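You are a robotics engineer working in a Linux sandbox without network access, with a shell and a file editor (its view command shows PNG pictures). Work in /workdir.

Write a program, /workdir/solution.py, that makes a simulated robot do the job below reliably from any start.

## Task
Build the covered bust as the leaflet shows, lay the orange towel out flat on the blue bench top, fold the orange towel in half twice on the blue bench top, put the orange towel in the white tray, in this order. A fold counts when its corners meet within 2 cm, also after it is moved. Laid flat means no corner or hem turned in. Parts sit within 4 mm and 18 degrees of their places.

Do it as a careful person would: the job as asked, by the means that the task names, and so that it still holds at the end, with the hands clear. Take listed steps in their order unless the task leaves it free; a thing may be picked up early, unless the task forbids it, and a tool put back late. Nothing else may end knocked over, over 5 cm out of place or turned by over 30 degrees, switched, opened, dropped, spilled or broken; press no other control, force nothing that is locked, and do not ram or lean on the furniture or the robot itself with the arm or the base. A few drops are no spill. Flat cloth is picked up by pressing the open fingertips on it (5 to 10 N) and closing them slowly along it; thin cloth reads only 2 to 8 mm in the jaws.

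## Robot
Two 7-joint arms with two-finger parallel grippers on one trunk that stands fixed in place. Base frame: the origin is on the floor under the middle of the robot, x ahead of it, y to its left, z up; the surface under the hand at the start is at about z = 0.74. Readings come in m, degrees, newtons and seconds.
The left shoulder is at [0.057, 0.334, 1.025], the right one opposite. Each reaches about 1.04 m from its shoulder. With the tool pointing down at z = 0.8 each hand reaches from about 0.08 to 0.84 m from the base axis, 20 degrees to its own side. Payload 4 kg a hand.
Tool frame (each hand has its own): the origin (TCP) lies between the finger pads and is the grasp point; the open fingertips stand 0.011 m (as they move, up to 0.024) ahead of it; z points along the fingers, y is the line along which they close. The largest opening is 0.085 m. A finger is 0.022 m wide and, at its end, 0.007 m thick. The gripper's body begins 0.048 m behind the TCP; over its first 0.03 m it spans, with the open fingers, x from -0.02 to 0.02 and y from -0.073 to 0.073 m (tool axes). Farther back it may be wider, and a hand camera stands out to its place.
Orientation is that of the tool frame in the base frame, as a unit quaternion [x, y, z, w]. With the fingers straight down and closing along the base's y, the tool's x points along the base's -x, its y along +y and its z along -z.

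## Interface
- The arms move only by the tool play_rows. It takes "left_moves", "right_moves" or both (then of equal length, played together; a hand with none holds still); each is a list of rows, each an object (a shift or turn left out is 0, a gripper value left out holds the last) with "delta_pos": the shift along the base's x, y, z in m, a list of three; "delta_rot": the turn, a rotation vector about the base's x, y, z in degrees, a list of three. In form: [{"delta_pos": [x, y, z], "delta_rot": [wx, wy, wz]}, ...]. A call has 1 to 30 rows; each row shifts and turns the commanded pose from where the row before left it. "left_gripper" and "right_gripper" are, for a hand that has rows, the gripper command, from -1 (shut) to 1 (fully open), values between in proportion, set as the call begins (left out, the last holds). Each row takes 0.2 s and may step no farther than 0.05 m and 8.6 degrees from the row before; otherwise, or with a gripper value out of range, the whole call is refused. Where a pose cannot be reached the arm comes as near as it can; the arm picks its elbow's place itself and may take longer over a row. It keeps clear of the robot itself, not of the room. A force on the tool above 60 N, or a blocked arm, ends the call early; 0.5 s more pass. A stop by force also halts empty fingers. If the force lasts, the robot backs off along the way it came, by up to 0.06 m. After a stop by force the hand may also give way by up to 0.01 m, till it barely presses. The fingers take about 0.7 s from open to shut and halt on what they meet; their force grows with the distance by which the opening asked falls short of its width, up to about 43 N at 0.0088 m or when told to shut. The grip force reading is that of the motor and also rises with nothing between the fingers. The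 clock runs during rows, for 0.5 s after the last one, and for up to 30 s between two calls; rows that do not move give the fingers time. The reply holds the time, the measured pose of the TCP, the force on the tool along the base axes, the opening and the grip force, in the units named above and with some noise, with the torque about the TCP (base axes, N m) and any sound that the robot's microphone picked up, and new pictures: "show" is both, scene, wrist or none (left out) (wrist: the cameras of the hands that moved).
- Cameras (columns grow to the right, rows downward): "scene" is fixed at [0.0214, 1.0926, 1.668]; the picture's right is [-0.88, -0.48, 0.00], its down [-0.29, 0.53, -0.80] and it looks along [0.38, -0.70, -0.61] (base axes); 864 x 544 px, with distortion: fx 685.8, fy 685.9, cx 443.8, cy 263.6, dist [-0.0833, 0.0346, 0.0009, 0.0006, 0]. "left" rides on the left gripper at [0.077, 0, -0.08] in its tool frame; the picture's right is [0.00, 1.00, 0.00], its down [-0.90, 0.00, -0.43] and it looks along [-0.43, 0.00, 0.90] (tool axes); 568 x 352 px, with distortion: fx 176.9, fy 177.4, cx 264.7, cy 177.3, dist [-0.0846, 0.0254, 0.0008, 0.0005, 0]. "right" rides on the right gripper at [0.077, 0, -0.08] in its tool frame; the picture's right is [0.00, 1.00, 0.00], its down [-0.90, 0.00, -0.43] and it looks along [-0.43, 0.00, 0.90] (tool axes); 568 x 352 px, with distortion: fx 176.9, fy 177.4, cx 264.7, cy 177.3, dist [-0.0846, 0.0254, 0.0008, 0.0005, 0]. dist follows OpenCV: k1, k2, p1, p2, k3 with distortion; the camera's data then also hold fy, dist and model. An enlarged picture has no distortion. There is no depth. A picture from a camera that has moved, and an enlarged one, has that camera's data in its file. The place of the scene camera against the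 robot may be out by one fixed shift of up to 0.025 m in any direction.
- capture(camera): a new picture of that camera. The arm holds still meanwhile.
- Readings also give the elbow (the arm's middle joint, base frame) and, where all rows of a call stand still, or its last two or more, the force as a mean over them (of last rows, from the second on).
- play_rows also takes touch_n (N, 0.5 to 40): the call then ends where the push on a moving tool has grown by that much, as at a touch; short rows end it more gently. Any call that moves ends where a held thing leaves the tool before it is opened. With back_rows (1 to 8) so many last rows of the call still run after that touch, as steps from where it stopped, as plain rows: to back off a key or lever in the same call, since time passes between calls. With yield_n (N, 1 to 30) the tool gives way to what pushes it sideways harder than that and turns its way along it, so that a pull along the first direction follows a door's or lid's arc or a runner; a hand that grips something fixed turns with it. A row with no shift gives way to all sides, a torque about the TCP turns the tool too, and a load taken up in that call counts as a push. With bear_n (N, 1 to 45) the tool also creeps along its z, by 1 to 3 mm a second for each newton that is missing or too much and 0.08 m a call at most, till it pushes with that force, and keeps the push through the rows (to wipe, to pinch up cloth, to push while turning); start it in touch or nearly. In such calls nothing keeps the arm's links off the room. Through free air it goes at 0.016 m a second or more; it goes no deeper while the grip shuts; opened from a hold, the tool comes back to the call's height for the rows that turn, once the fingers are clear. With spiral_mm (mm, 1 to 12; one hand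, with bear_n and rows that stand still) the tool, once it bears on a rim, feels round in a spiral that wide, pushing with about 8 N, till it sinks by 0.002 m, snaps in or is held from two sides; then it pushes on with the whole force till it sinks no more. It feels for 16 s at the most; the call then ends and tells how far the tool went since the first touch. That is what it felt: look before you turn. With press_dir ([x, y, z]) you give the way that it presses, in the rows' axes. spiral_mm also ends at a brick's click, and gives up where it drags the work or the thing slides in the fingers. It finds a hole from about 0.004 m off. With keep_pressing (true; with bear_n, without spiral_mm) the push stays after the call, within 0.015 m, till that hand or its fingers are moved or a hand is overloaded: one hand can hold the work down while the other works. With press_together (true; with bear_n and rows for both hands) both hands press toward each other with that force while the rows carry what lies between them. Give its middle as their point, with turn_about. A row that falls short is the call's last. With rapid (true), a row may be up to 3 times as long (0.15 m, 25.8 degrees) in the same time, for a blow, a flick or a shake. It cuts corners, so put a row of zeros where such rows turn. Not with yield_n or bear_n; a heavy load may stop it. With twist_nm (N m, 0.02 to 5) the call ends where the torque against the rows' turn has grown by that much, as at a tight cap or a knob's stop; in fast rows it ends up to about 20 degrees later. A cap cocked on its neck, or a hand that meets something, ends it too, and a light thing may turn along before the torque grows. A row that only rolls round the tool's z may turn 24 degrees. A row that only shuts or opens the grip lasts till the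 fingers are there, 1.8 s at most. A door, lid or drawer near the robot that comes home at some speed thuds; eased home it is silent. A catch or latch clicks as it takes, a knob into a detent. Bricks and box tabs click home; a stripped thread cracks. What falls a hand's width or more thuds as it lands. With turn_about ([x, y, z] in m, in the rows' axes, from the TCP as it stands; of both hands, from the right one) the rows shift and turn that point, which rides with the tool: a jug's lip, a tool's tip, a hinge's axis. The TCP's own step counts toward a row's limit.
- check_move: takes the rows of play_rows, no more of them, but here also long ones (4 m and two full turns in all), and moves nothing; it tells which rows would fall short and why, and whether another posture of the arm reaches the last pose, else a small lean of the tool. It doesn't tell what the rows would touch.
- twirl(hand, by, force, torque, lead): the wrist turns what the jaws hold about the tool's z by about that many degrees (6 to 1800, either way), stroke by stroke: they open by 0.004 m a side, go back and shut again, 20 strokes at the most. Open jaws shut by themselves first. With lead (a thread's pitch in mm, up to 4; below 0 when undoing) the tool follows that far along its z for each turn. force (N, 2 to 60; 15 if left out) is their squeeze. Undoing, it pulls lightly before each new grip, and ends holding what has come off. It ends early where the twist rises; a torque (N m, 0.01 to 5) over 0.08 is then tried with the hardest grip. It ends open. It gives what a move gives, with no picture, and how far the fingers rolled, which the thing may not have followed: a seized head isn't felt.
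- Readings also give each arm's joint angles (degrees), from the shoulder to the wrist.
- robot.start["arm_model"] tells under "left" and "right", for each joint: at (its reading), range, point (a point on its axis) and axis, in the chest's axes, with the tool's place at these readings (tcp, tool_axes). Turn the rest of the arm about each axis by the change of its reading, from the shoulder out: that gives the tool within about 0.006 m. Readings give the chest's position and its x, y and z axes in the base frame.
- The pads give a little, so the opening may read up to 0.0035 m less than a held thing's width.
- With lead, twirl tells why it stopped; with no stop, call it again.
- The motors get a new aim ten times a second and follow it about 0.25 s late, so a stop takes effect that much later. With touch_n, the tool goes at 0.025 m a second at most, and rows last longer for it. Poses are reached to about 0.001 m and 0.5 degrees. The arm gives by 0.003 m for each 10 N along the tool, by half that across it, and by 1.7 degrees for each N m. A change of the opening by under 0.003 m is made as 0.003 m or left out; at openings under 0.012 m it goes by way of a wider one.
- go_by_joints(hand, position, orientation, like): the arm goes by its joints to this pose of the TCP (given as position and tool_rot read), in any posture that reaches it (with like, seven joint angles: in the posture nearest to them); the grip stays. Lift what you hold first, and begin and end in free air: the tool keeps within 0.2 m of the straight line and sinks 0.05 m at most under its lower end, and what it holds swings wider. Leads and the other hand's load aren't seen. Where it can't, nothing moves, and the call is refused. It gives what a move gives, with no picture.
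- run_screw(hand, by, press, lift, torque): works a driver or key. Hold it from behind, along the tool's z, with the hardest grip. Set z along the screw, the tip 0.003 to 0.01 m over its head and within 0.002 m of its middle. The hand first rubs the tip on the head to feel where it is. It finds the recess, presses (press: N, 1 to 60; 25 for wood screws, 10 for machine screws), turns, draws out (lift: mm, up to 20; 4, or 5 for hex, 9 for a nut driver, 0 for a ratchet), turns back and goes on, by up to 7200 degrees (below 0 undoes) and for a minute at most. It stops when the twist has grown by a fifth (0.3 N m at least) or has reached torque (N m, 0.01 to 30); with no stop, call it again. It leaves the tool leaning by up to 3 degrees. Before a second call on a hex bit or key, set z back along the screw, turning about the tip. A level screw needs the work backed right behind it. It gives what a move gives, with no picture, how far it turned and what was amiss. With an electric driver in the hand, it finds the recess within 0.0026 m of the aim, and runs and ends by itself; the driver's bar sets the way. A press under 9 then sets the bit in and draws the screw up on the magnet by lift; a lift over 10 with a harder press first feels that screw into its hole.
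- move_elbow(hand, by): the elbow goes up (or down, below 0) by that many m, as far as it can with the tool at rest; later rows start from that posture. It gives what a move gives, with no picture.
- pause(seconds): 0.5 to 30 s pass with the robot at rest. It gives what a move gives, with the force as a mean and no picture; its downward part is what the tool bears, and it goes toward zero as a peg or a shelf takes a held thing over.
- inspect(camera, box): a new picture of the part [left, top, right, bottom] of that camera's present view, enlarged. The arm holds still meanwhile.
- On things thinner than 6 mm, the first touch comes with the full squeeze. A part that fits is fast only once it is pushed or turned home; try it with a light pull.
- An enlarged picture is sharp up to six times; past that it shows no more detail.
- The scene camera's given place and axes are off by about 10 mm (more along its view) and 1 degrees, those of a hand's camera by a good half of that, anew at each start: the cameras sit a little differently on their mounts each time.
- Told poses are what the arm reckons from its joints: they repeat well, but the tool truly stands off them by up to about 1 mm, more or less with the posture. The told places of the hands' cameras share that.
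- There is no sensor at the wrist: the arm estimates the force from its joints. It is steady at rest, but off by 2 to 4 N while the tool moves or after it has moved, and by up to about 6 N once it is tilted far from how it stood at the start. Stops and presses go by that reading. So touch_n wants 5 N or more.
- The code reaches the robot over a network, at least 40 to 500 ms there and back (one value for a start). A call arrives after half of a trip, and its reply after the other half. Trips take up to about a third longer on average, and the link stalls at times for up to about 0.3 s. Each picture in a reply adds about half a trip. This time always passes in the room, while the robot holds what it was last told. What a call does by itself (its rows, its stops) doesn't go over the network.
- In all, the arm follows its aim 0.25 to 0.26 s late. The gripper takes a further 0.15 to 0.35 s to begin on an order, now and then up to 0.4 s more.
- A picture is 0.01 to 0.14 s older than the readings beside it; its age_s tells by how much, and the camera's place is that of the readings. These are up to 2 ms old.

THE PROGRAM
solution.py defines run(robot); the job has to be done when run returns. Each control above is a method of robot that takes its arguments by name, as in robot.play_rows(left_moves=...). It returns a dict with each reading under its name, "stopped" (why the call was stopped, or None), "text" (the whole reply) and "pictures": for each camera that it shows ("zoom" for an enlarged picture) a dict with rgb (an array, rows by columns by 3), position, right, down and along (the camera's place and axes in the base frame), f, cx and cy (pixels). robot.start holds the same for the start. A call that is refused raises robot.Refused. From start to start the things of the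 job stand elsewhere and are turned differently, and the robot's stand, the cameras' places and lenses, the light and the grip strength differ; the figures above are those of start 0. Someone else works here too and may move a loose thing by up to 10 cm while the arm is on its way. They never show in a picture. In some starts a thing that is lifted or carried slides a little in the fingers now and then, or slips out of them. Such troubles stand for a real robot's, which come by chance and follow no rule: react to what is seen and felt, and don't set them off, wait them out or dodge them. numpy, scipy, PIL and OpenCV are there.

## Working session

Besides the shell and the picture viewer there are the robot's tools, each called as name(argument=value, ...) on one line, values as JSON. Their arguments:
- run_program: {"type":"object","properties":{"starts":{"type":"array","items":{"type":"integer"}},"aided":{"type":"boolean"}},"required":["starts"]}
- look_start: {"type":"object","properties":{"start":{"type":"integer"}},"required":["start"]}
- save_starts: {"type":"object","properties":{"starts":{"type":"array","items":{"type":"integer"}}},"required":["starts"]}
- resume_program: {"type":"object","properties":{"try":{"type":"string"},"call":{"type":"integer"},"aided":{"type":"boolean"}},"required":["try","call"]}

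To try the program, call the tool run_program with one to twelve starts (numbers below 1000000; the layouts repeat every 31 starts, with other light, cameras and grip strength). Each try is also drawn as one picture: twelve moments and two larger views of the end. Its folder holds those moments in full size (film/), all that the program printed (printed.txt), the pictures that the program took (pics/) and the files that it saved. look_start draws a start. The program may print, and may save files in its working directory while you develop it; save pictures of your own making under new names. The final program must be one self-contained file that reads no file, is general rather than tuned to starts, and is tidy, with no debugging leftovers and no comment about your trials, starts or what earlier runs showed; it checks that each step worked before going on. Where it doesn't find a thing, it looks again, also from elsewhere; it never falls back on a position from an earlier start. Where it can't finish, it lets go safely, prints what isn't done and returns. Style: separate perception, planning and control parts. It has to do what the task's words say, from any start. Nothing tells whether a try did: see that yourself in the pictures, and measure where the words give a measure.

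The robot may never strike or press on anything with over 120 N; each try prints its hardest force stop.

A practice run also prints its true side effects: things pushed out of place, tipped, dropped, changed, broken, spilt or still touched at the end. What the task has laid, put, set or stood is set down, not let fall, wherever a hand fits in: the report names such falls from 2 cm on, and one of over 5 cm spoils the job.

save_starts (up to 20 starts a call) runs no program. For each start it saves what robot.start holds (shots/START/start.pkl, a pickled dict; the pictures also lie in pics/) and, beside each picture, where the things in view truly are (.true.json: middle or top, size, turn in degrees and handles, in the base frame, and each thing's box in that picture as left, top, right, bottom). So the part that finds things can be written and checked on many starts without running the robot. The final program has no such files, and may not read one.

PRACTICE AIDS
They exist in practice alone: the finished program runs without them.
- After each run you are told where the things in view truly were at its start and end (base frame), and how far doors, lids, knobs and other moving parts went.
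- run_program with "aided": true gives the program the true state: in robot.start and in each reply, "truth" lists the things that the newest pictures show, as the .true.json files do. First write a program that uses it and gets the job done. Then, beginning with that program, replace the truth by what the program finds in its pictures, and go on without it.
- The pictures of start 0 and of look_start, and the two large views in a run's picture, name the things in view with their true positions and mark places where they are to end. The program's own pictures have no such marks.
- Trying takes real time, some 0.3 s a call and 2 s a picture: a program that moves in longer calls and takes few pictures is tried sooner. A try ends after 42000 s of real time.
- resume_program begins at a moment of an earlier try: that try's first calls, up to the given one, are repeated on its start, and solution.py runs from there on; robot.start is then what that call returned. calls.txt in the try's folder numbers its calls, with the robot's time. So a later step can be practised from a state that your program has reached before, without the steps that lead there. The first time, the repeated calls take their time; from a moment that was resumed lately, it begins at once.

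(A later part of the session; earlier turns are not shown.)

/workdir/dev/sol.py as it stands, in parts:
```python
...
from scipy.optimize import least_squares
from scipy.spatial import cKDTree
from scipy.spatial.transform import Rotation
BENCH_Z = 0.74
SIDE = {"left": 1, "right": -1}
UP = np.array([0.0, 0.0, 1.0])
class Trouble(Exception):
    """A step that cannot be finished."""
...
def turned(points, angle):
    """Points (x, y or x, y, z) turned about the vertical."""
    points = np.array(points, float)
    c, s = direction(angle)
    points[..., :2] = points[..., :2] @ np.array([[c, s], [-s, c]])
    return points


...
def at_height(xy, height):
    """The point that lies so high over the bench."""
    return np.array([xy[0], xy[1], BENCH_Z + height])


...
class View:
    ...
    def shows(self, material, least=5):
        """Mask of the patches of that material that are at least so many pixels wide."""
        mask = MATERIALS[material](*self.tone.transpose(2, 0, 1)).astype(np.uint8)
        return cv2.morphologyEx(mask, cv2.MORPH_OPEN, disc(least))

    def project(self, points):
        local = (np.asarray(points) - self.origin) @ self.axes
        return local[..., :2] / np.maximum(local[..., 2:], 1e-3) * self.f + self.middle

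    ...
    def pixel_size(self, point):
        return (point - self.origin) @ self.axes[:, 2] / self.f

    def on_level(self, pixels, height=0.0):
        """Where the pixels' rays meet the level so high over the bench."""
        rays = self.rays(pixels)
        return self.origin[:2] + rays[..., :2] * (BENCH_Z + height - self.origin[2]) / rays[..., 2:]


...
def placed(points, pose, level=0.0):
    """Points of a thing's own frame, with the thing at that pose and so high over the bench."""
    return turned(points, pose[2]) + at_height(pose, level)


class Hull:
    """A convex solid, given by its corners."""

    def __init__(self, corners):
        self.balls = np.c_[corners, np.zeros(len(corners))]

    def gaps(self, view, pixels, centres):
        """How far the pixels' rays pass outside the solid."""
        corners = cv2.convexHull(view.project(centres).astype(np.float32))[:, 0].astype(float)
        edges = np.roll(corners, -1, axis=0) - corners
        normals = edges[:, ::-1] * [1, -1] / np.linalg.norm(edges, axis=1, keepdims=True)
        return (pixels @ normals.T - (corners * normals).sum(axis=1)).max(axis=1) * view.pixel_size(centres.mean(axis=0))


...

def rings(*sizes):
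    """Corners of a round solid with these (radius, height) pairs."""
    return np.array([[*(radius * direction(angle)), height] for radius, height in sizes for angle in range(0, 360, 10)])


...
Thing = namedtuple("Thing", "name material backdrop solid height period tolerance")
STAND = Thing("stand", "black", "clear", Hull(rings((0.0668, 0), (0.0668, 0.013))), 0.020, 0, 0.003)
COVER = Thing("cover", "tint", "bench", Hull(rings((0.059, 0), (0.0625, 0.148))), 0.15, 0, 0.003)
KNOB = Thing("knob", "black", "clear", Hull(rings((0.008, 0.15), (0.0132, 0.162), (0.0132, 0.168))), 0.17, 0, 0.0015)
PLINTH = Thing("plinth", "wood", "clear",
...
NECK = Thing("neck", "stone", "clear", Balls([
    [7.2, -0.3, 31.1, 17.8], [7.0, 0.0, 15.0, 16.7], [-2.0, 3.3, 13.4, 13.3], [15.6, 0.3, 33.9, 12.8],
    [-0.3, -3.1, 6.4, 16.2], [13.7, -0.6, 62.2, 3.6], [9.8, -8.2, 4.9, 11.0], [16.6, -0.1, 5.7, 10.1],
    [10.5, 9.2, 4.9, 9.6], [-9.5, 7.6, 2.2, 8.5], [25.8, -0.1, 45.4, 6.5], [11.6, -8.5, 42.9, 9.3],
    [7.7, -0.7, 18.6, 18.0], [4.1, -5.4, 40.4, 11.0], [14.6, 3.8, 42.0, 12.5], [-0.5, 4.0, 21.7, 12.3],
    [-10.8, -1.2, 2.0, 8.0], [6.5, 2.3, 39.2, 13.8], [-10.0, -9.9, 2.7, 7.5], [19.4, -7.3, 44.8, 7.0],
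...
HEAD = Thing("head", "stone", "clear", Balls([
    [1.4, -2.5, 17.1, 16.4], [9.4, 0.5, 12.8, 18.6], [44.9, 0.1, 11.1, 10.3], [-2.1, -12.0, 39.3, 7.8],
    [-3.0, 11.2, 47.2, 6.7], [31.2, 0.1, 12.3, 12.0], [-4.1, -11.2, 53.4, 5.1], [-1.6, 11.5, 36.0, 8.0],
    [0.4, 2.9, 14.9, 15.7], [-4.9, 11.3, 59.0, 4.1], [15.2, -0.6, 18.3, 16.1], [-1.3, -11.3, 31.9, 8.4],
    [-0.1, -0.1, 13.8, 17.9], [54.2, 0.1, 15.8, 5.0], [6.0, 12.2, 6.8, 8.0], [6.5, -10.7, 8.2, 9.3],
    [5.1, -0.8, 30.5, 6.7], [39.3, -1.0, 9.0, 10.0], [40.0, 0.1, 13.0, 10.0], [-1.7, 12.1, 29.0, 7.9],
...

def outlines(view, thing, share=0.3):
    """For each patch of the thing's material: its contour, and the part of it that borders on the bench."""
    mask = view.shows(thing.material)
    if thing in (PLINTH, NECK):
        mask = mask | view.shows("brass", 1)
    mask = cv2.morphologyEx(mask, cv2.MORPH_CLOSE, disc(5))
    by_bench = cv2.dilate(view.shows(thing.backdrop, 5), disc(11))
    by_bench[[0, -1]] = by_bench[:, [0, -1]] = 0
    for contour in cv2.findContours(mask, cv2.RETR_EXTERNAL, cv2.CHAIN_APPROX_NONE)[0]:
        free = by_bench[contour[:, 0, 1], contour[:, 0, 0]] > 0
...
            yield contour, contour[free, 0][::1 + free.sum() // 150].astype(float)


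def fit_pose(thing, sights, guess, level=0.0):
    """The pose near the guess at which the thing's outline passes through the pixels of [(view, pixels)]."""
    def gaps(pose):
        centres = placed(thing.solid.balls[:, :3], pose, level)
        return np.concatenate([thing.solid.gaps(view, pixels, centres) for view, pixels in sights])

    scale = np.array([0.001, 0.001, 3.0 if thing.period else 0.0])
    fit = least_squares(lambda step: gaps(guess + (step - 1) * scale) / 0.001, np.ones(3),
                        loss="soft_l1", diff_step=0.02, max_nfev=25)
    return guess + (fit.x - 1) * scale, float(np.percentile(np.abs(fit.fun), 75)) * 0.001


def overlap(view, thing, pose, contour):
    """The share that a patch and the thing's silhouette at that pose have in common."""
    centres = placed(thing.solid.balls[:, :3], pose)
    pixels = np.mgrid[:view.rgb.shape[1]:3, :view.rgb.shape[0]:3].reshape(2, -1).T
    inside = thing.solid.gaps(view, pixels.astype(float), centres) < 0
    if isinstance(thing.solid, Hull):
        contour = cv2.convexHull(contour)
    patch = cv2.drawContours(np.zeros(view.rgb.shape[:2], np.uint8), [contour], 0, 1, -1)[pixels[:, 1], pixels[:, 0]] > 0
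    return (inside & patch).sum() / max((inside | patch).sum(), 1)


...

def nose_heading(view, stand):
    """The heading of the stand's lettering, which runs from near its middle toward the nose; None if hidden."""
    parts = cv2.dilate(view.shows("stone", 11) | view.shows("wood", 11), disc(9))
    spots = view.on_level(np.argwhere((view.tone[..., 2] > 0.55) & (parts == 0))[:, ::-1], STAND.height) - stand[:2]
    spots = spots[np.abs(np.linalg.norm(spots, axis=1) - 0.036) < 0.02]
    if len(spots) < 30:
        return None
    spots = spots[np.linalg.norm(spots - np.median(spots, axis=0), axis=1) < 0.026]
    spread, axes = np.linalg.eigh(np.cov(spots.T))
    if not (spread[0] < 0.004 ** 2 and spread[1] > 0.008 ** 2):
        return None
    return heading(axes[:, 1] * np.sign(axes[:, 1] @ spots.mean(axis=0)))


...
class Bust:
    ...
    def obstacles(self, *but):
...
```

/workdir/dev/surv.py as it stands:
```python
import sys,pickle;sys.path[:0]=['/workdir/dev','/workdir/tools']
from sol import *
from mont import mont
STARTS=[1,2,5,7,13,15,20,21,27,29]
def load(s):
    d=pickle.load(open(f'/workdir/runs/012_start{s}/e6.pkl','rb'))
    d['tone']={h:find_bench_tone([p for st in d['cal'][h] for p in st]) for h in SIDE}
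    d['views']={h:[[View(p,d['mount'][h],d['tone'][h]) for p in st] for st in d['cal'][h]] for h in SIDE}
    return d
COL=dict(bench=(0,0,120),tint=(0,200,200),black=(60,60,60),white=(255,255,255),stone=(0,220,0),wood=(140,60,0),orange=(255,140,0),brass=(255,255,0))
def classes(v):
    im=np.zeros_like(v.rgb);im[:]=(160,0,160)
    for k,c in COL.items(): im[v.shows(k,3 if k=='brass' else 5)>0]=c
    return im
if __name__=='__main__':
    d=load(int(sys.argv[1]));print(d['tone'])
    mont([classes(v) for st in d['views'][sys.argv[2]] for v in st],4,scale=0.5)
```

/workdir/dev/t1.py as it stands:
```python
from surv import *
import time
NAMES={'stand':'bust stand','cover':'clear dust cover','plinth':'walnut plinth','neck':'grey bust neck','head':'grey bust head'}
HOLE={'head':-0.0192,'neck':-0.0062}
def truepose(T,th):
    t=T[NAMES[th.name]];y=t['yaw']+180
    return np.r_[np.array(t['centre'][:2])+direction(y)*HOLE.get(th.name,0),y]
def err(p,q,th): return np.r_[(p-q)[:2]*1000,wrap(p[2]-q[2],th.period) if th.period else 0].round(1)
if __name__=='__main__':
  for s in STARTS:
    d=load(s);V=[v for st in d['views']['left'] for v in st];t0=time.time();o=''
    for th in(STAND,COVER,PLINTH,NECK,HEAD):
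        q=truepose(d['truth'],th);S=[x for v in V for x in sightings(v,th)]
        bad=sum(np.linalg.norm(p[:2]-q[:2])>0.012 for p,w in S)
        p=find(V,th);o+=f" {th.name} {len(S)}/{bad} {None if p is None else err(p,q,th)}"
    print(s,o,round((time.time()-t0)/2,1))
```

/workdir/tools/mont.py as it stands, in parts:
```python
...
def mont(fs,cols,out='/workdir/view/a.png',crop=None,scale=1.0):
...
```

```bash
cd /workdir && python3 - <<'EOF'
import pickle
for s in range(31):
    st=pickle.load(open(f'shots/{s}/start.pkl','rb'))
    print(s,[round(x) for x in st['left_joint angles']],[round(x) for x in st['right_joint angles']],st['left_position'],st['right_position'])
EOF
```

```text
0 [-38, 21, -61, 85, 18, 85, 157] [12, 20, -25, 78, 8, 84, 143] [0.4552, 0.2968, 1.0855] [0.4461, -0.1126, 1.0796]
1 [-5, 31, -41, 79, 21, 78, 143] [-18, 31, -54, 84, 26, 78, 142] [0.517, 0.167, 1.0115] [0.4998, -0.2124, 1.0131]
2 [7, 33, -32, 69, 17, 82, 142] [-25, 31, -60, 88, 28, 77, 142] [0.5322, 0.1124, 1.0251] [0.4895, -0.2367, 1.0082]
3 [141, -47, 83, 89, 47, 95, 125] [-27, 32, -68, 79, 29, 88, 141] [0.4796, 0.2561, 1.0398] [0.4901, -0.2348, 1.0683]
4 [-25, 35, -69, 81, 32, 86, 138] [-14, 31, -52, 81, 25, 79, 142] [0.4961, 0.2212, 1.0462] [0.507, -0.1958, 1.0213]
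5 [-6, 20, -24, 84, 8, 78, 161] [-8, 31, -46, 77, 22, 81, 143] [0.4855, 0.2416, 1.0502] [0.5152, -0.173, 1.03]
6 [-43, 28, -73, 91, 27, 81, 148] [19, 23, -21, 78, 8, 80, 140] [0.4537, 0.2988, 1.0432] [0.4524, -0.0802, 1.0505]
7 [19, 32, 41, 76, -21, 79, -159] [40, 19, -5, 89, 2, 72, 135] [0.5697, 0.3622, 1.0048] [0.3748, -0.0312, 1.0193]
8 [138, -46, 82, 90, 46, 96, 127] [8, 20, -31, 77, 10, 85, 142] [0.4733, 0.2674, 1.0486] [0.4448, -0.1153, 1.0835]
9 [-37, 35, -64, 86, 31, 79, 151] [0, 19, -36, 87, 12, 78, 142] [0.5106, 0.3228, 1.0073] [0.4366, -0.1437, 1.047]
10 [-30, 39, -74, 89, 38, 81, 133] [-12, 32, -51, 80, 25, 79, 141] [0.4891, 0.237, 1.0005] [0.5107, -0.1852, 1.0153]
11 [-26, 40, -70, 78, 37, 87, 139] [7, 20, -31, 78, 10, 85, 142] [0.5277, 0.2462, 1.031] [0.443, -0.1238, 1.0859]
12 [-46, 24, -73, 85, 23, 88, 153] [33, 16, -12, 86, 3, 78, 135] [0.4477, 0.308, 1.0911] [0.3728, -0.0516, 1.0563]
13 [28, 27, 52, 82, -21, 82, -156] [10, 36, -30, 71, 17, 78, 141] [0.5199, 0.3681, 1.0394] [0.535, -0.0953, 0.9955]
14 [-19, 25, -47, 86, 18, 77, 151] [-5, 19, -42, 87, 13, 79, 142] [0.4877, 0.2398, 1.0321] [0.433, -0.1545, 1.0541]
15 [-15, 30, -50, 82, 23, 79, 145] [-29, 30, -66, 81, 27, 86, 144] [0.503, 0.2066, 1.0275] [0.4835, -0.2485, 1.0664]
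16 [-6, 28, -38, 78, 17, 80, 148] [-22, 31, -59, 85, 27, 79, 142] [0.5109, 0.1862, 1.0355] [0.4954, -0.2236, 1.0215]
17 [-48, 39, -93, 89, 39, 93, 135] [6, 22, -34, 81, 12, 80, 140] [0.4475, 0.3076, 1.0636] [0.4453, -0.114, 1.0567]
18 [-20, 24, -47, 84, 17, 80, 153] [4, 22, -35, 85, 12, 78, 140] [0.4838, 0.2471, 1.0525] [0.4433, -0.1234, 1.0418]
19 [-6, 26, -36, 78, 15, 81, 151] [-28, 29, -63, 84, 26, 83, 145] [0.5053, 0.1999, 1.047] [0.484, -0.2471, 1.0495]
20 [-44, 27, -76, 82, 26, 91, 149] [-10, 29, -46, 77, 21, 83, 145] [0.4538, 0.2995, 1.0994] [0.5091, -0.1906, 1.0476]
21 [-16, 22, -39, 85, 14, 77, 155] [0, 18, -37, 80, 11, 86, 144] [0.4853, 0.2443, 1.038] [0.4353, -0.1462, 1.0949]
22 [6, 33, -32, 71, 17, 80, 143] [-25, 33, -63, 86, 30, 78, 140] [0.5306, 0.1174, 1.0185] [0.4931, -0.2288, 1.0118]
23 [27, 27, 47, 90, -20, 72, -157] [-10, 33, -47, 81, 24, 76, 141] [0.5131, 0.3605, 0.9925] [0.5132, -0.1782, 1.0015]
24 [13, 32, 48, 77, -23, 81, -146] [22, 28, -21, 80, 10, 73, 136] [0.5425, 0.4573, 1.0197] [0.4577, -0.0467, 0.997]
25 [6, 16, -28, 79, 7, 86, 147] [-7, 18, -45, 83, 13, 84, 143] [0.435, 0.1482, 1.1005] [0.4311, -0.1591, 1.0835]
26 [21, 22, 38, 82, -14, 80, -163] [10, 34, -29, 69, 16, 81, 142] [0.5146, 0.3578, 1.049] [0.5338, -0.1005, 1.0166]
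27 [-27, 20, -66, 88, 18, 84, 141] [-17, 30, -55, 78, 24, 84, 143] [0.4149, 0.1975, 1.0807] [0.5031, -0.2052, 1.0493]
28 [-13, 24, -38, 82, 15, 79, 154] [-5, 31, -42, 78, 20, 79, 144] [0.4925, 0.229, 1.0452] [0.5163, -0.1693, 1.0194]
29 [-12, 23, -32, 91, 13, 70, 157] [-34, 35, -78, 82, 34, 89, 138] [0.4844, 0.2462, 0.9982] [0.4808, -0.2544, 1.0645]
30 [-9, 30, -43, 84, 21, 74, 145] [-18, 33, -56, 83, 27, 78, 140] [0.5091, 0.1901, 0.995] [0.5035, -0.2035, 1.0115]
```

```bash
cd /workdir
cat > dev/t7.py <<'EOF'
from t1 import *
CELL=0.005;X0,Y0,NX,NY=1.15,0.8,190,340
def onplan(v,mask,h=0):
    c=np.array([[0,0],[1,0],[0,1]],float);W=np.c_[X0-c[:,1]*CELL,Y0-c[:,0]*CELL,np.full(3,0.74+h)]
    K=np.array([[v.f,0,v.middle[0]],[0,v.f,v.middle[1]],[0,0,1]]);M=K@v.axes.T@np.c_[W[1]-W[0],W[2]-W[0],W[0]-v.origin]
    out=cv2.warpPerspective(mask,M,(NX*0+NY,NX),flags=cv2.WARP_INVERSE_MAP|cv2.INTER_NEAREST)
    u,w=np.meshgrid(np.arange(NY),np.arange(NX));return out*(M[2,0]*u+M[2,1]*w+M[2,2]>0.05)
ims=[]
for s in STARTS[:9]:
    d=load(s);V=[v for h in SIDE for st in d['views'][h] for v in st];T=d['truth']
    seen=sum(onplan(v,np.ones(v.rgb.shape[:2],np.uint8)).astype(int) for v in V)
    f=lambda m:sum(onplan(v,v.shows(m)).astype(int) for v in V)
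    b,w,o=f('clear'),f('white'),f('orange')
    im=np.dstack([o/np.maximum(seen,1)*255,w/np.maximum(seen,1)*255,(b>0)*160+(seen==0)*60]).astype(np.uint8)
    for k in('leaflet','white tray'):
        if k in T:
            t=T[k];P=turned(np.array([[1,1],[1,-1],[-1,-1],[-1,1]])*np.array(t['size'][:2])/2,t['yaw'])+t['centre'][:2]
            cv2.polylines(im,[np.c_[(Y0-P[:,1])/CELL,(X0-P[:,0])/CELL].astype(np.int32)],True,(255,255,255))
    ims.append(im)
mont(ims,3,scale=1.4)
EOF
python3 dev/t7.py
```

```text
(no output)
```

View /workdir/view/a.png

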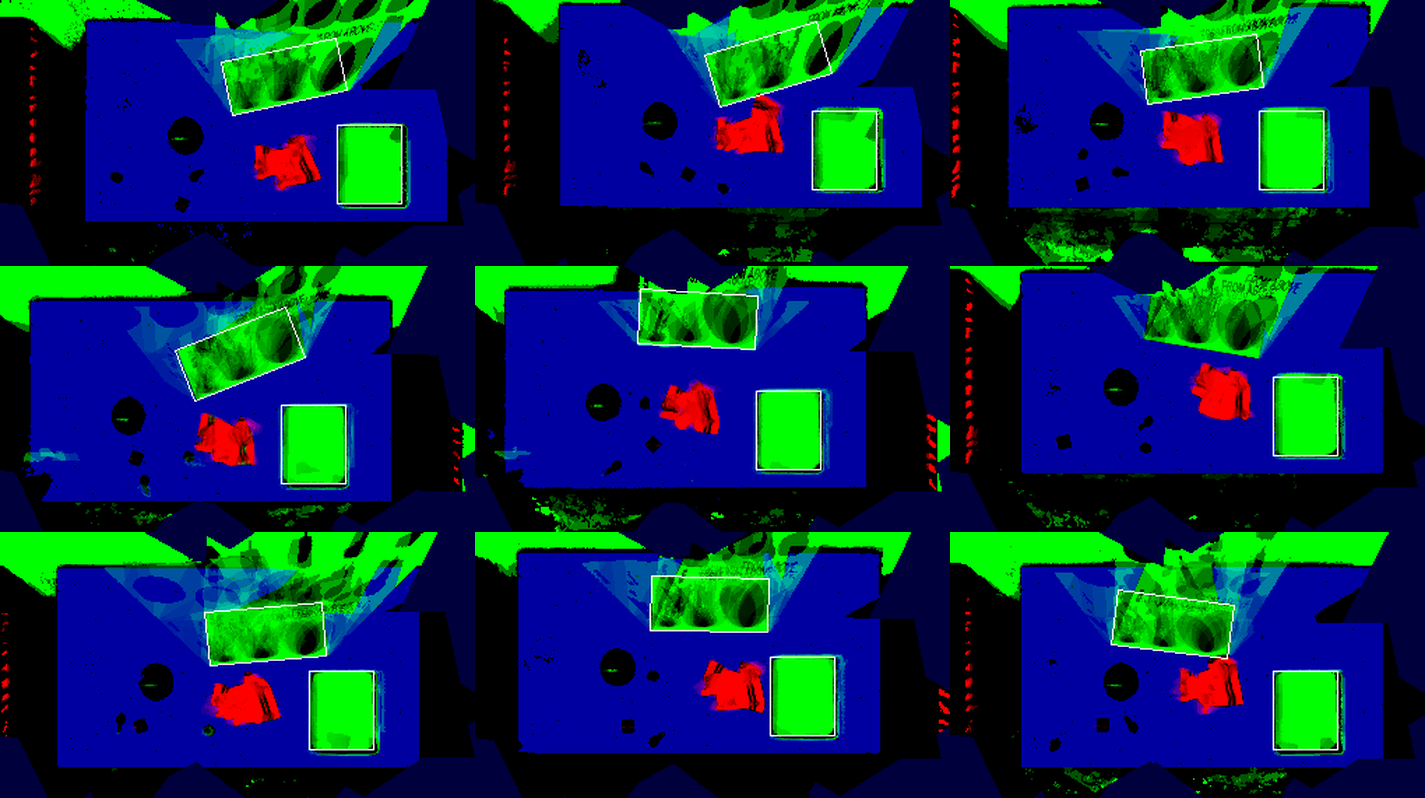

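```bash
cd /workdir && python3 - <<'EOF'
s=open('src/20_things.py').read()
a=s.index('class Hull:');b=s.index('def rings(')
s=s[:a]+'''class Hulls:
    """A solid made of convex pieces, each given by its corners."""

    def __init__(self, *pieces):
        self.balls = np.c_[np.vstack(pieces), np.zeros(sum(map(len, pieces)))]
        self.cuts = np.cumsum([len(piece) for piece in pieces])[:-1]

    def gaps(self, view, pixels, centres):
        """How far the pixels' rays pass outside the solid whose corners stand at these centres."""
        gaps = []
        for piece in np.split(view.project(centres), self.cuts):
            corners = cv2.convexHull(piece.astype(np.float32))[:, 0].astype(float)
            edges = np.roll(corners, -1, axis=0) - corners
            normals = edges[:, ::-1] * [1, -1] / np.linalg.norm(edges, axis=1, keepdims=True)
            gaps.append((pixels @ normals.T - (corners * normals).sum(axis=1)).max(axis=1))
        return np.min(gaps, axis=0) * view.pixel_size(centres.mean(axis=0))

    def surface(self):
        shares = np.array([(a, b, 8 - a - b) for a in range(9) for b in range(9 - a)]) / 8
        return np.vstack([shares @ piece[face] for piece in np.split(self.balls[:, :3], self.cuts)
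                          for face in ConvexHull(piece).simplices])


class Balls:
    """A solid made of overlapping balls, given as x, y, z and radius in millimetres."""

    def __init__(self, balls):
        self.balls = np.array(balls) / 1000

    def gaps(self, view, pixels, centres):
        """How far the pixels' rays pass outside the solid whose balls stand at these centres."""
        offsets = centres - view.origin
        across = (offsets ** 2).sum(axis=1) - (view.rays(pixels) @ offsets.T) ** 2
        return (np.sqrt(np.maximum(across, 0)) - self.balls[:, 3]).min(axis=1)

    def surface(self):
        ways = Rotation.random(150, random_state=0).apply(UP)
        points = (self.balls[:, None, :3] + self.balls[:, None, 3:] * ways).reshape(-1, 3)
        depth = (self.balls[:, 3] - np.linalg.norm(points[:, None] - self.balls[:, :3], axis=2)).max(axis=1)
        return np.maximum(points[depth < 0.0003], [-1, -1, 0])


def block(half, low, high):
    return [[x, y, z] for x in (-half, half) for y in (-half, half) for z in (low, high)]


'''+s[b:]
s=s.replace('''Hull([[x, y, z] for x in (-0.023, 0.023) for y in (-0.023, 0.023) for z in (0, 0.022)]), 0.022, 90, 0.0015)''','''Hulls(block(0.023, 0, 0.022), block(0.003, 0.022, 0.042)), 0.022, 90, 0.0015)''').replace('''"clear",
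               Hulls(block''','''"clear", Hulls(block''')
s=s.replace("Hull(rings","Hulls(rings").replace("isinstance(thing.solid, Hull)","thing.period == 0")
# shift the models so that the origin is at the measured hole
import re
def shift(s,name,dx):
    a=s.index(name+' = Thing(');a=s.index('Balls([',a)+7;b=s.index(']),',a)
    B=eval('['+s[a:b]+']');B=[[round(x-dx,1),y,z,r] for x,y,z,r in B]
    return s[:a]+'\n'+',\n'.join('    '+', '.join(map(str,B[i:i+4])) for i in range(0,len(B),4))+s[b:]
s=shift(s,'NECK',0.4);s=shift(s,'HEAD',0.8)
a=s.index('def outlines(');b=s.index('def fit_pose(')
s=s[:a]+'''PARTS = (PLINTH, NECK, HEAD)


def mask_of(view, thing):
    mask = view.shows(thing.material)
    if thing in (PLINTH, NECK):
        mask = mask | view.shows("brass", 3)
    return cv2.morphologyEx(mask, cv2.MORPH_CLOSE, disc(5))


def contours_of(mask):
    return cv2.findContours(mask, cv2.RETR_EXTERNAL, cv2.CHAIN_APPROX_NONE)[0]


def outlines(view, thing, share=0.3):
    """For each patch of the thing's material: its contour, and the part of it that borders on the bench."""
    by_bench = cv2.dilate(view.shows(thing.backdrop), disc(11))
    by_bench[[0, -1]] = by_bench[:, [0, -1]] = 0
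    for contour in contours_of(mask_of(view, thing)):
        free = by_bench[contour[:, 0, 1], contour[:, 0, 0]] > 0
        if free.sum() > 60 and free.mean() > share:
            yield contour, contour[free, 0][::1 + free.sum() // 150].astype(float)


'''+s[b:]
s=s.replace("def fit_pose(thing, sights, guess, level=0.0):","def fit_pose(view, pixels, thing, guess, level):")
s=s.replace('''"""The pose near the guess at which the thing's outline passes through the pixels of [(view, pixels)]."""''','''"""The pose near the guess at which the thing's outline passes through the pixels, and how far off it is."""''')
s=s.replace('''        centres = placed(thing.solid.balls[:, :3], pose, level)
        return np.concatenate([thing.solid.gaps(view, pixels, centres) for view, pixels in sights])
''','''        return thing.solid.gaps(view, pixels, placed(thing.solid.balls[:, :3], pose, level))
''')
a=s.index('def overlap(');b=s.index('def nose_heading(')
s=s[:a]+'''def silhouette(view, thing, pose, level=0.0, margin=0.0):
    """Mask, at a third of the view's size, of where the thing would show, less that margin."""
    rows, columns = np.mgrid[:view.rgb.shape[0]:3, :view.rgb.shape[1]:3]
    pixels = np.c_[columns.ravel(), rows.ravel()].astype(float)
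    return thing.solid.gaps(view, pixels, placed(thing.solid.balls[:, :3], pose, level)).reshape(rows.shape) < -margin


def coverage(view, thing, pose, level=0.0):
    """The share of the thing's silhouette at that pose that shows its material."""
    inside = silhouette(view, thing, pose, level, 0.002)
    return (mask_of(view, thing)[::3, ::3] & inside).sum() / max(inside.sum(), 1)


def sightings(view, thing, level):
    """Each pose at which the view shows the thing standing upright, with a weight for how well."""
    middle = thing.solid.balls[:, :3].mean(axis=0)
    breadth = np.ptp(thing.solid.balls[:, 1]) + 2 * np.median(thing.solid.balls[:, 3])
    for contour, pixels in outlines(view, thing):
        spot = view.on_level(contour[:, 0].mean(axis=0), level + middle[2])
        size = np.sqrt(cv2.contourArea(contour)) * view.pixel_size(at_height(spot, level + middle[2]))
        if not 0.5 < size / breadth < 2.5:
            continue
        guesses = [np.r_[spot - turned(middle, yaw)[:2], yaw] for yaw in range(0, max(thing.period, 1), 45)]
        pose, misfit = min((fit_pose(view, pixels, thing, guess, level) for guess in guesses), key=lambda fit: fit[1])
        inside = silhouette(view, thing, pose, level)
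        patch = cv2.fillPoly(np.zeros(view.rgb.shape[:2], np.uint8), [contour if thing.period else cv2.convexHull(contour)], 1)
        overlap = (inside & patch[::3, ::3]).sum() / max((inside | patch[::3, ::3]).sum(), 1)
        if misfit < thing.tolerance and overlap > 0.72:
            yield pose, overlap ** 4 * len(pixels) / len(contour) ** 0.5 / (misfit + 0.0003)


def find(views, thing, level=0.0):
    """The pose of the upright thing that the views best agree on, or None."""
    seen = [sighting for view in views for sighting in sightings(view, thing, level)]
    if not seen:
        return None
    poses, weights = np.array([pose for pose, _ in seen]), np.array([weight for _, weight in seen])
    close = np.linalg.norm(poses[:, None, :2] - poses[None, :, :2], axis=2) < 0.015
    return poses[np.argmax(close @ weights + weights)]


def still_there(view, thing, pose):
    """Whether a good stretch of the outline of a partly hidden thing runs where it should."""
    pixels = np.concatenate([np.zeros((0, 2))] + [pixels for _, pixels in outlines(view, thing, 0.1)])
    pixels = pixels[np.abs(thing.solid.gaps(view, pixels, placed(thing.solid.balls[:, :3], pose))) < 0.003]
    return len(pixels) > 20 and np.ptp(view.on_level(pixels), axis=0).max() > 0.06


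def find_fallen(views, thing, spot):
    """Rotation and shift of a part that lies about there in any way, from views of several sides; or None."""
    balls, sights, rays = thing.solid.balls, [], []
    for view in views:
        aim = tuple(view.project(at_height(spot, 0.02)))
        contour = max(contours_of(mask_of(view, thing)), key=lambda c: cv2.pointPolygonTest(c, aim, True), default=None)
        if contour is not None and 0.025 < np.sqrt(cv2.contourArea(contour)) * view.pixel_size(at_height(spot, 0)) < 0.075:
            sights.append((view, contour[::1 + len(contour) // 60, 0].astype(float)))
            rays.append(view.rays(contour[:, 0].mean(axis=0)))
    if len(sights) < 3:
        return None
    across = [np.eye(3) - np.outer(ray, ray) for ray in rays]
    centre = np.linalg.solve(sum(across), sum(a @ view.origin for a, (view, _) in zip(across, sights)))
    middle = thing.solid.surface().mean(axis=0)

    def gaps(state):
        centres = Rotation.from_rotvec(state[:3]).apply(balls[:, :3] - middle) + centre + 0.03 * state[3:]
        return np.concatenate([thing.solid.gaps(view, pixels, centres) for view, pixels in sights]) / 0.001

    guesses = np.c_[Rotation.random(700, random_state=0).as_rotvec(), np.zeros((700, 3))]
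    guesses = sorted(guesses, key=lambda guess: np.abs(gaps(guess)).mean())[:12]
    fit = min((least_squares(lambda step: gaps(guess + step - 1), np.ones(6), loss="soft_l1", diff_step=0.002, max_nfev=25)
               for guess in guesses for guess in [guess]), key=lambda fit: fit.cost)
    return fit


'''+s[b:]
a=s.index('    guesses = sorted(guesses');b=s.index('def nose_heading(')
s=s[:a]+'''    guesses = sorted(guesses, key=lambda guess: np.abs(gaps(guess)).mean())[:12]
    fit = min((least_squares(gaps, guess, loss="soft_l1", max_nfev=25) for guess in guesses), key=lambda fit: fit.cost)
    if np.percentile(np.abs(fit.fun), 75) * 0.001 > 1.3 * thing.tolerance:
        return None
    rotation = Rotation.from_rotvec(fit.x[:3])
    return rotation, centre + 0.03 * fit.x[3:] - rotation.apply(middle)


'''+s[b:]
# double precision hull so that plain finite differences work
s=s.replace("corners = cv2.convexHull(piece.astype(np.float32))[:, 0].astype(float)","corners = piece[cv2.convexHull(piece.astype(np.float32), returnPoints=False)[:, 0]]")
s=s.replace('''    fit = least_squares(lambda step: gaps(guess + (step - 1) * scale) / 0.001, np.ones(3),
                        loss="soft_l1", diff_step=0.02, max_nfev=25)
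    return guess + (fit.x - 1) * scale,''','''    fit = least_squares(lambda step: gaps(guess + step * scale) / 0.001, np.zeros(3), loss="soft_l1", max_nfev=25)
    return guess + fit.x * scale,''')
open('src/20_things.py','w').write(s)
s=open('src/00_head.py').read()
s=s.replace("import cKDTree","import ConvexHull, cKDTree")
open('src/00_head.py','w').write(s)
EOF
cat > src/25_bench.py <<'EOF'
# ======================================================================================
# Perception: the plan of the bench
# ======================================================================================


class Grid:
    """A raster over the bench; rows run along x and columns along y."""

    def __init__(self, low, high, cell):
        self.low, self.cell = np.array(low, float), cell
        self.shape = tuple(np.round((np.array(high) - self.low) / cell).astype(int))

    def spots(self, mask):
        return self.low + np.argwhere(mask) * self.cell

    def outline(self, contour):
        return self.low + contour.reshape(-1, 2)[:, ::-1] * self.cell

    def sample(self, image, spots):
        cells = np.clip(np.round((np.asarray(spots) - self.low) / self.cell).astype(int), 0, np.array(self.shape) - 1)
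        return image[cells[..., 0], cells[..., 1]]

    def disc(self, width):
        return disc(int(width / self.cell) | 1)

    def draw(self, view, image, height=0.0):
        """What the view's image shows on the level so high over the bench."""
        basis = np.c_[[0, self.cell, 0], [self.cell, 0, 0], at_height(self.low, height) - view.origin]
        matrix = np.array([[view.f, 0, view.middle[0]], [0, view.f, view.middle[1]], [0, 0, 1]]) @ view.axes.T @ basis
        drawn = cv2.warpPerspective(image, matrix, self.shape[::-1], flags=cv2.WARP_INVERSE_MAP | cv2.INTER_NEAREST)
        rows, columns = np.ogrid[:self.shape[0], :self.shape[1]]
        drawn[matrix[2, 0] * columns + matrix[2, 1] * rows + matrix[2, 2] < 0.02] = 0
        return drawn

    def share(self, views, material, height=0.0):
        """For each cell, the share of the views that take it in and show that material there."""
        seen = sum(self.draw(view, np.ones(view.rgb.shape[:2], np.uint8), height) for view in views)
        return sum(self.draw(view, view.shows(material), height) for view in views) / np.maximum(seen, 1)


class BenchPlan:
    """Where the bench top, the tray, the leaflet and the towel are."""

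    def __init__(self, views):
        self.views = views
        self.grid = grid = Grid((0.15, -0.95), (1.25, 0.95), 0.005)
        bare = cv2.morphologyEx((grid.share(views, "clear") > 0.15).astype(np.uint8), cv2.MORPH_OPEN, disc(5))
        if not bare.any():
            raise Trouble("the bench top was not found")
        self.top = cv2.fillPoly(np.zeros_like(bare), [cv2.convexHull(max(contours_of(bare), key=cv2.contourArea))], 1)
        self.towel = self.top & (grid.share(views, "orange", 0.01) > 0.5)
        white = grid.share(views, "white", 0.015)
        covered = cv2.morphologyEx(self.top & (1 - bare) & (white > 0.3), cv2.MORPH_CLOSE, grid.disc(0.02))
        self.tray, self.leaflet = None, covered
        solid = cv2.morphologyEx(covered & (white > 0.6), cv2.MORPH_OPEN, grid.disc(0.08))
        for contour in contours_of(solid):
            middle, sides, angle = cv2.minAreaRect(grid.outline(contour).astype(np.float32))
            if np.abs(np.sort(sides) - [0.23, 0.28]).max() < 0.04 and cv2.contourArea(contour) * grid.cell ** 2 > 0.05:
                self.tray = np.r_[middle, angle + 90 * (sides[0] < sides[1])]
                self.leaflet = covered & (1 - cv2.dilate(cv2.fillPoly(np.zeros_like(bare), [contour], 1), grid.disc(0.06)))
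        self.leaflet = cv2.morphologyEx(self.leaflet, cv2.MORPH_OPEN, grid.disc(0.015))
        for contour in contours_of(self.leaflet):
            if cv2.contourArea(contour) * grid.cell ** 2 < 0.004:
                cv2.fillPoly(self.leaflet, [contour], 0)

    def columns(self):
        """The leaflet and the tray as obstacles. The leaflet leans back from its foot."""
        rim = [self.grid.outline(contour[::4]) for contour in contours_of(self.leaflet)]
        columns = [[*spot, 0.012, BENCH_Z + 0.27] for spots in rim for spot in spots]
        if self.tray is not None:
            spots = placed([[x, y, 0] for x in np.linspace(-0.12, 0.12, 7) for y in np.linspace(-0.095, 0.095, 6)], self.tray)
            columns += [[*spot[:2], 0.025, BENCH_Z + 0.03] for spot in spots]
        return np.reshape(columns, (-1, 4))

    def room(self, spots):
        """How far the spots are from the bench's edge and from the towel."""
        free = self.top & (1 - self.towel)
        return self.grid.sample(cv2.distanceTransform(free, cv2.DIST_L2, 5), spots) * self.grid.cell

    def patches(self, material):
        """The middles of the small patches of that material on the bench."""
        mask = self.top & (1 - self.leaflet) & (self.grid.share(self.views, material, 0.02) > 0.55)
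        return [self.grid.outline(contour).mean(axis=0) for contour in contours_of(mask)
                if 0.0003 < cv2.contourArea(contour) * self.grid.cell ** 2 < 0.008]


EOF
cat src/*.py > dev/sol.py; cat > dev/t7.py <<'EOF'
from t1 import *
ims=[]
for s in STARTS:
    d=load(s);V=[v for h in SIDE for st in d['views'][h] for v in st];T=d['truth'];t0=time.time()
    P=BenchPlan(V);t1=time.time()
    o=' '.join(f"{th.name[0]}{err(find(V[:24],th),truepose(T,th),th)}" for th in(STAND,COVER,PLINTH,NECK,HEAD))
    print(s,None if P.tray is None else ((P.tray[:2]-T['white tray']['centre'][:2])*1000).round(),P.tray[2].round(),len(P.patches('stone')),len(P.patches('wood')),len(P.columns()),round(t1-t0,1),round(time.time()-t1,1),o)
    ims.append(np.dstack([P.towel*255,P.leaflet*255,P.top*150])[::-1,::-1].astype(np.uint8))
mont(ims,5,scale=0.7)
EOF
python3 dev/t7.py
```

```text
Traceback (most recent call last):
  File "/workdir/dev/t7.py", line 7, in <module>
    print(s,None if P.tray is None else ((P.tray[:2]-T['white tray']['centre'][:2])*1000).round(),P.tray[2].round(),len(P.patches('stone')),len(P.patches('wood')),len(P.columns()),round(t1-t0,1),round(time.time()-t1,1),o)
                                                                                                  ~~~~~~^^^
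TypeError: 'NoneType' object is not subscriptable
```

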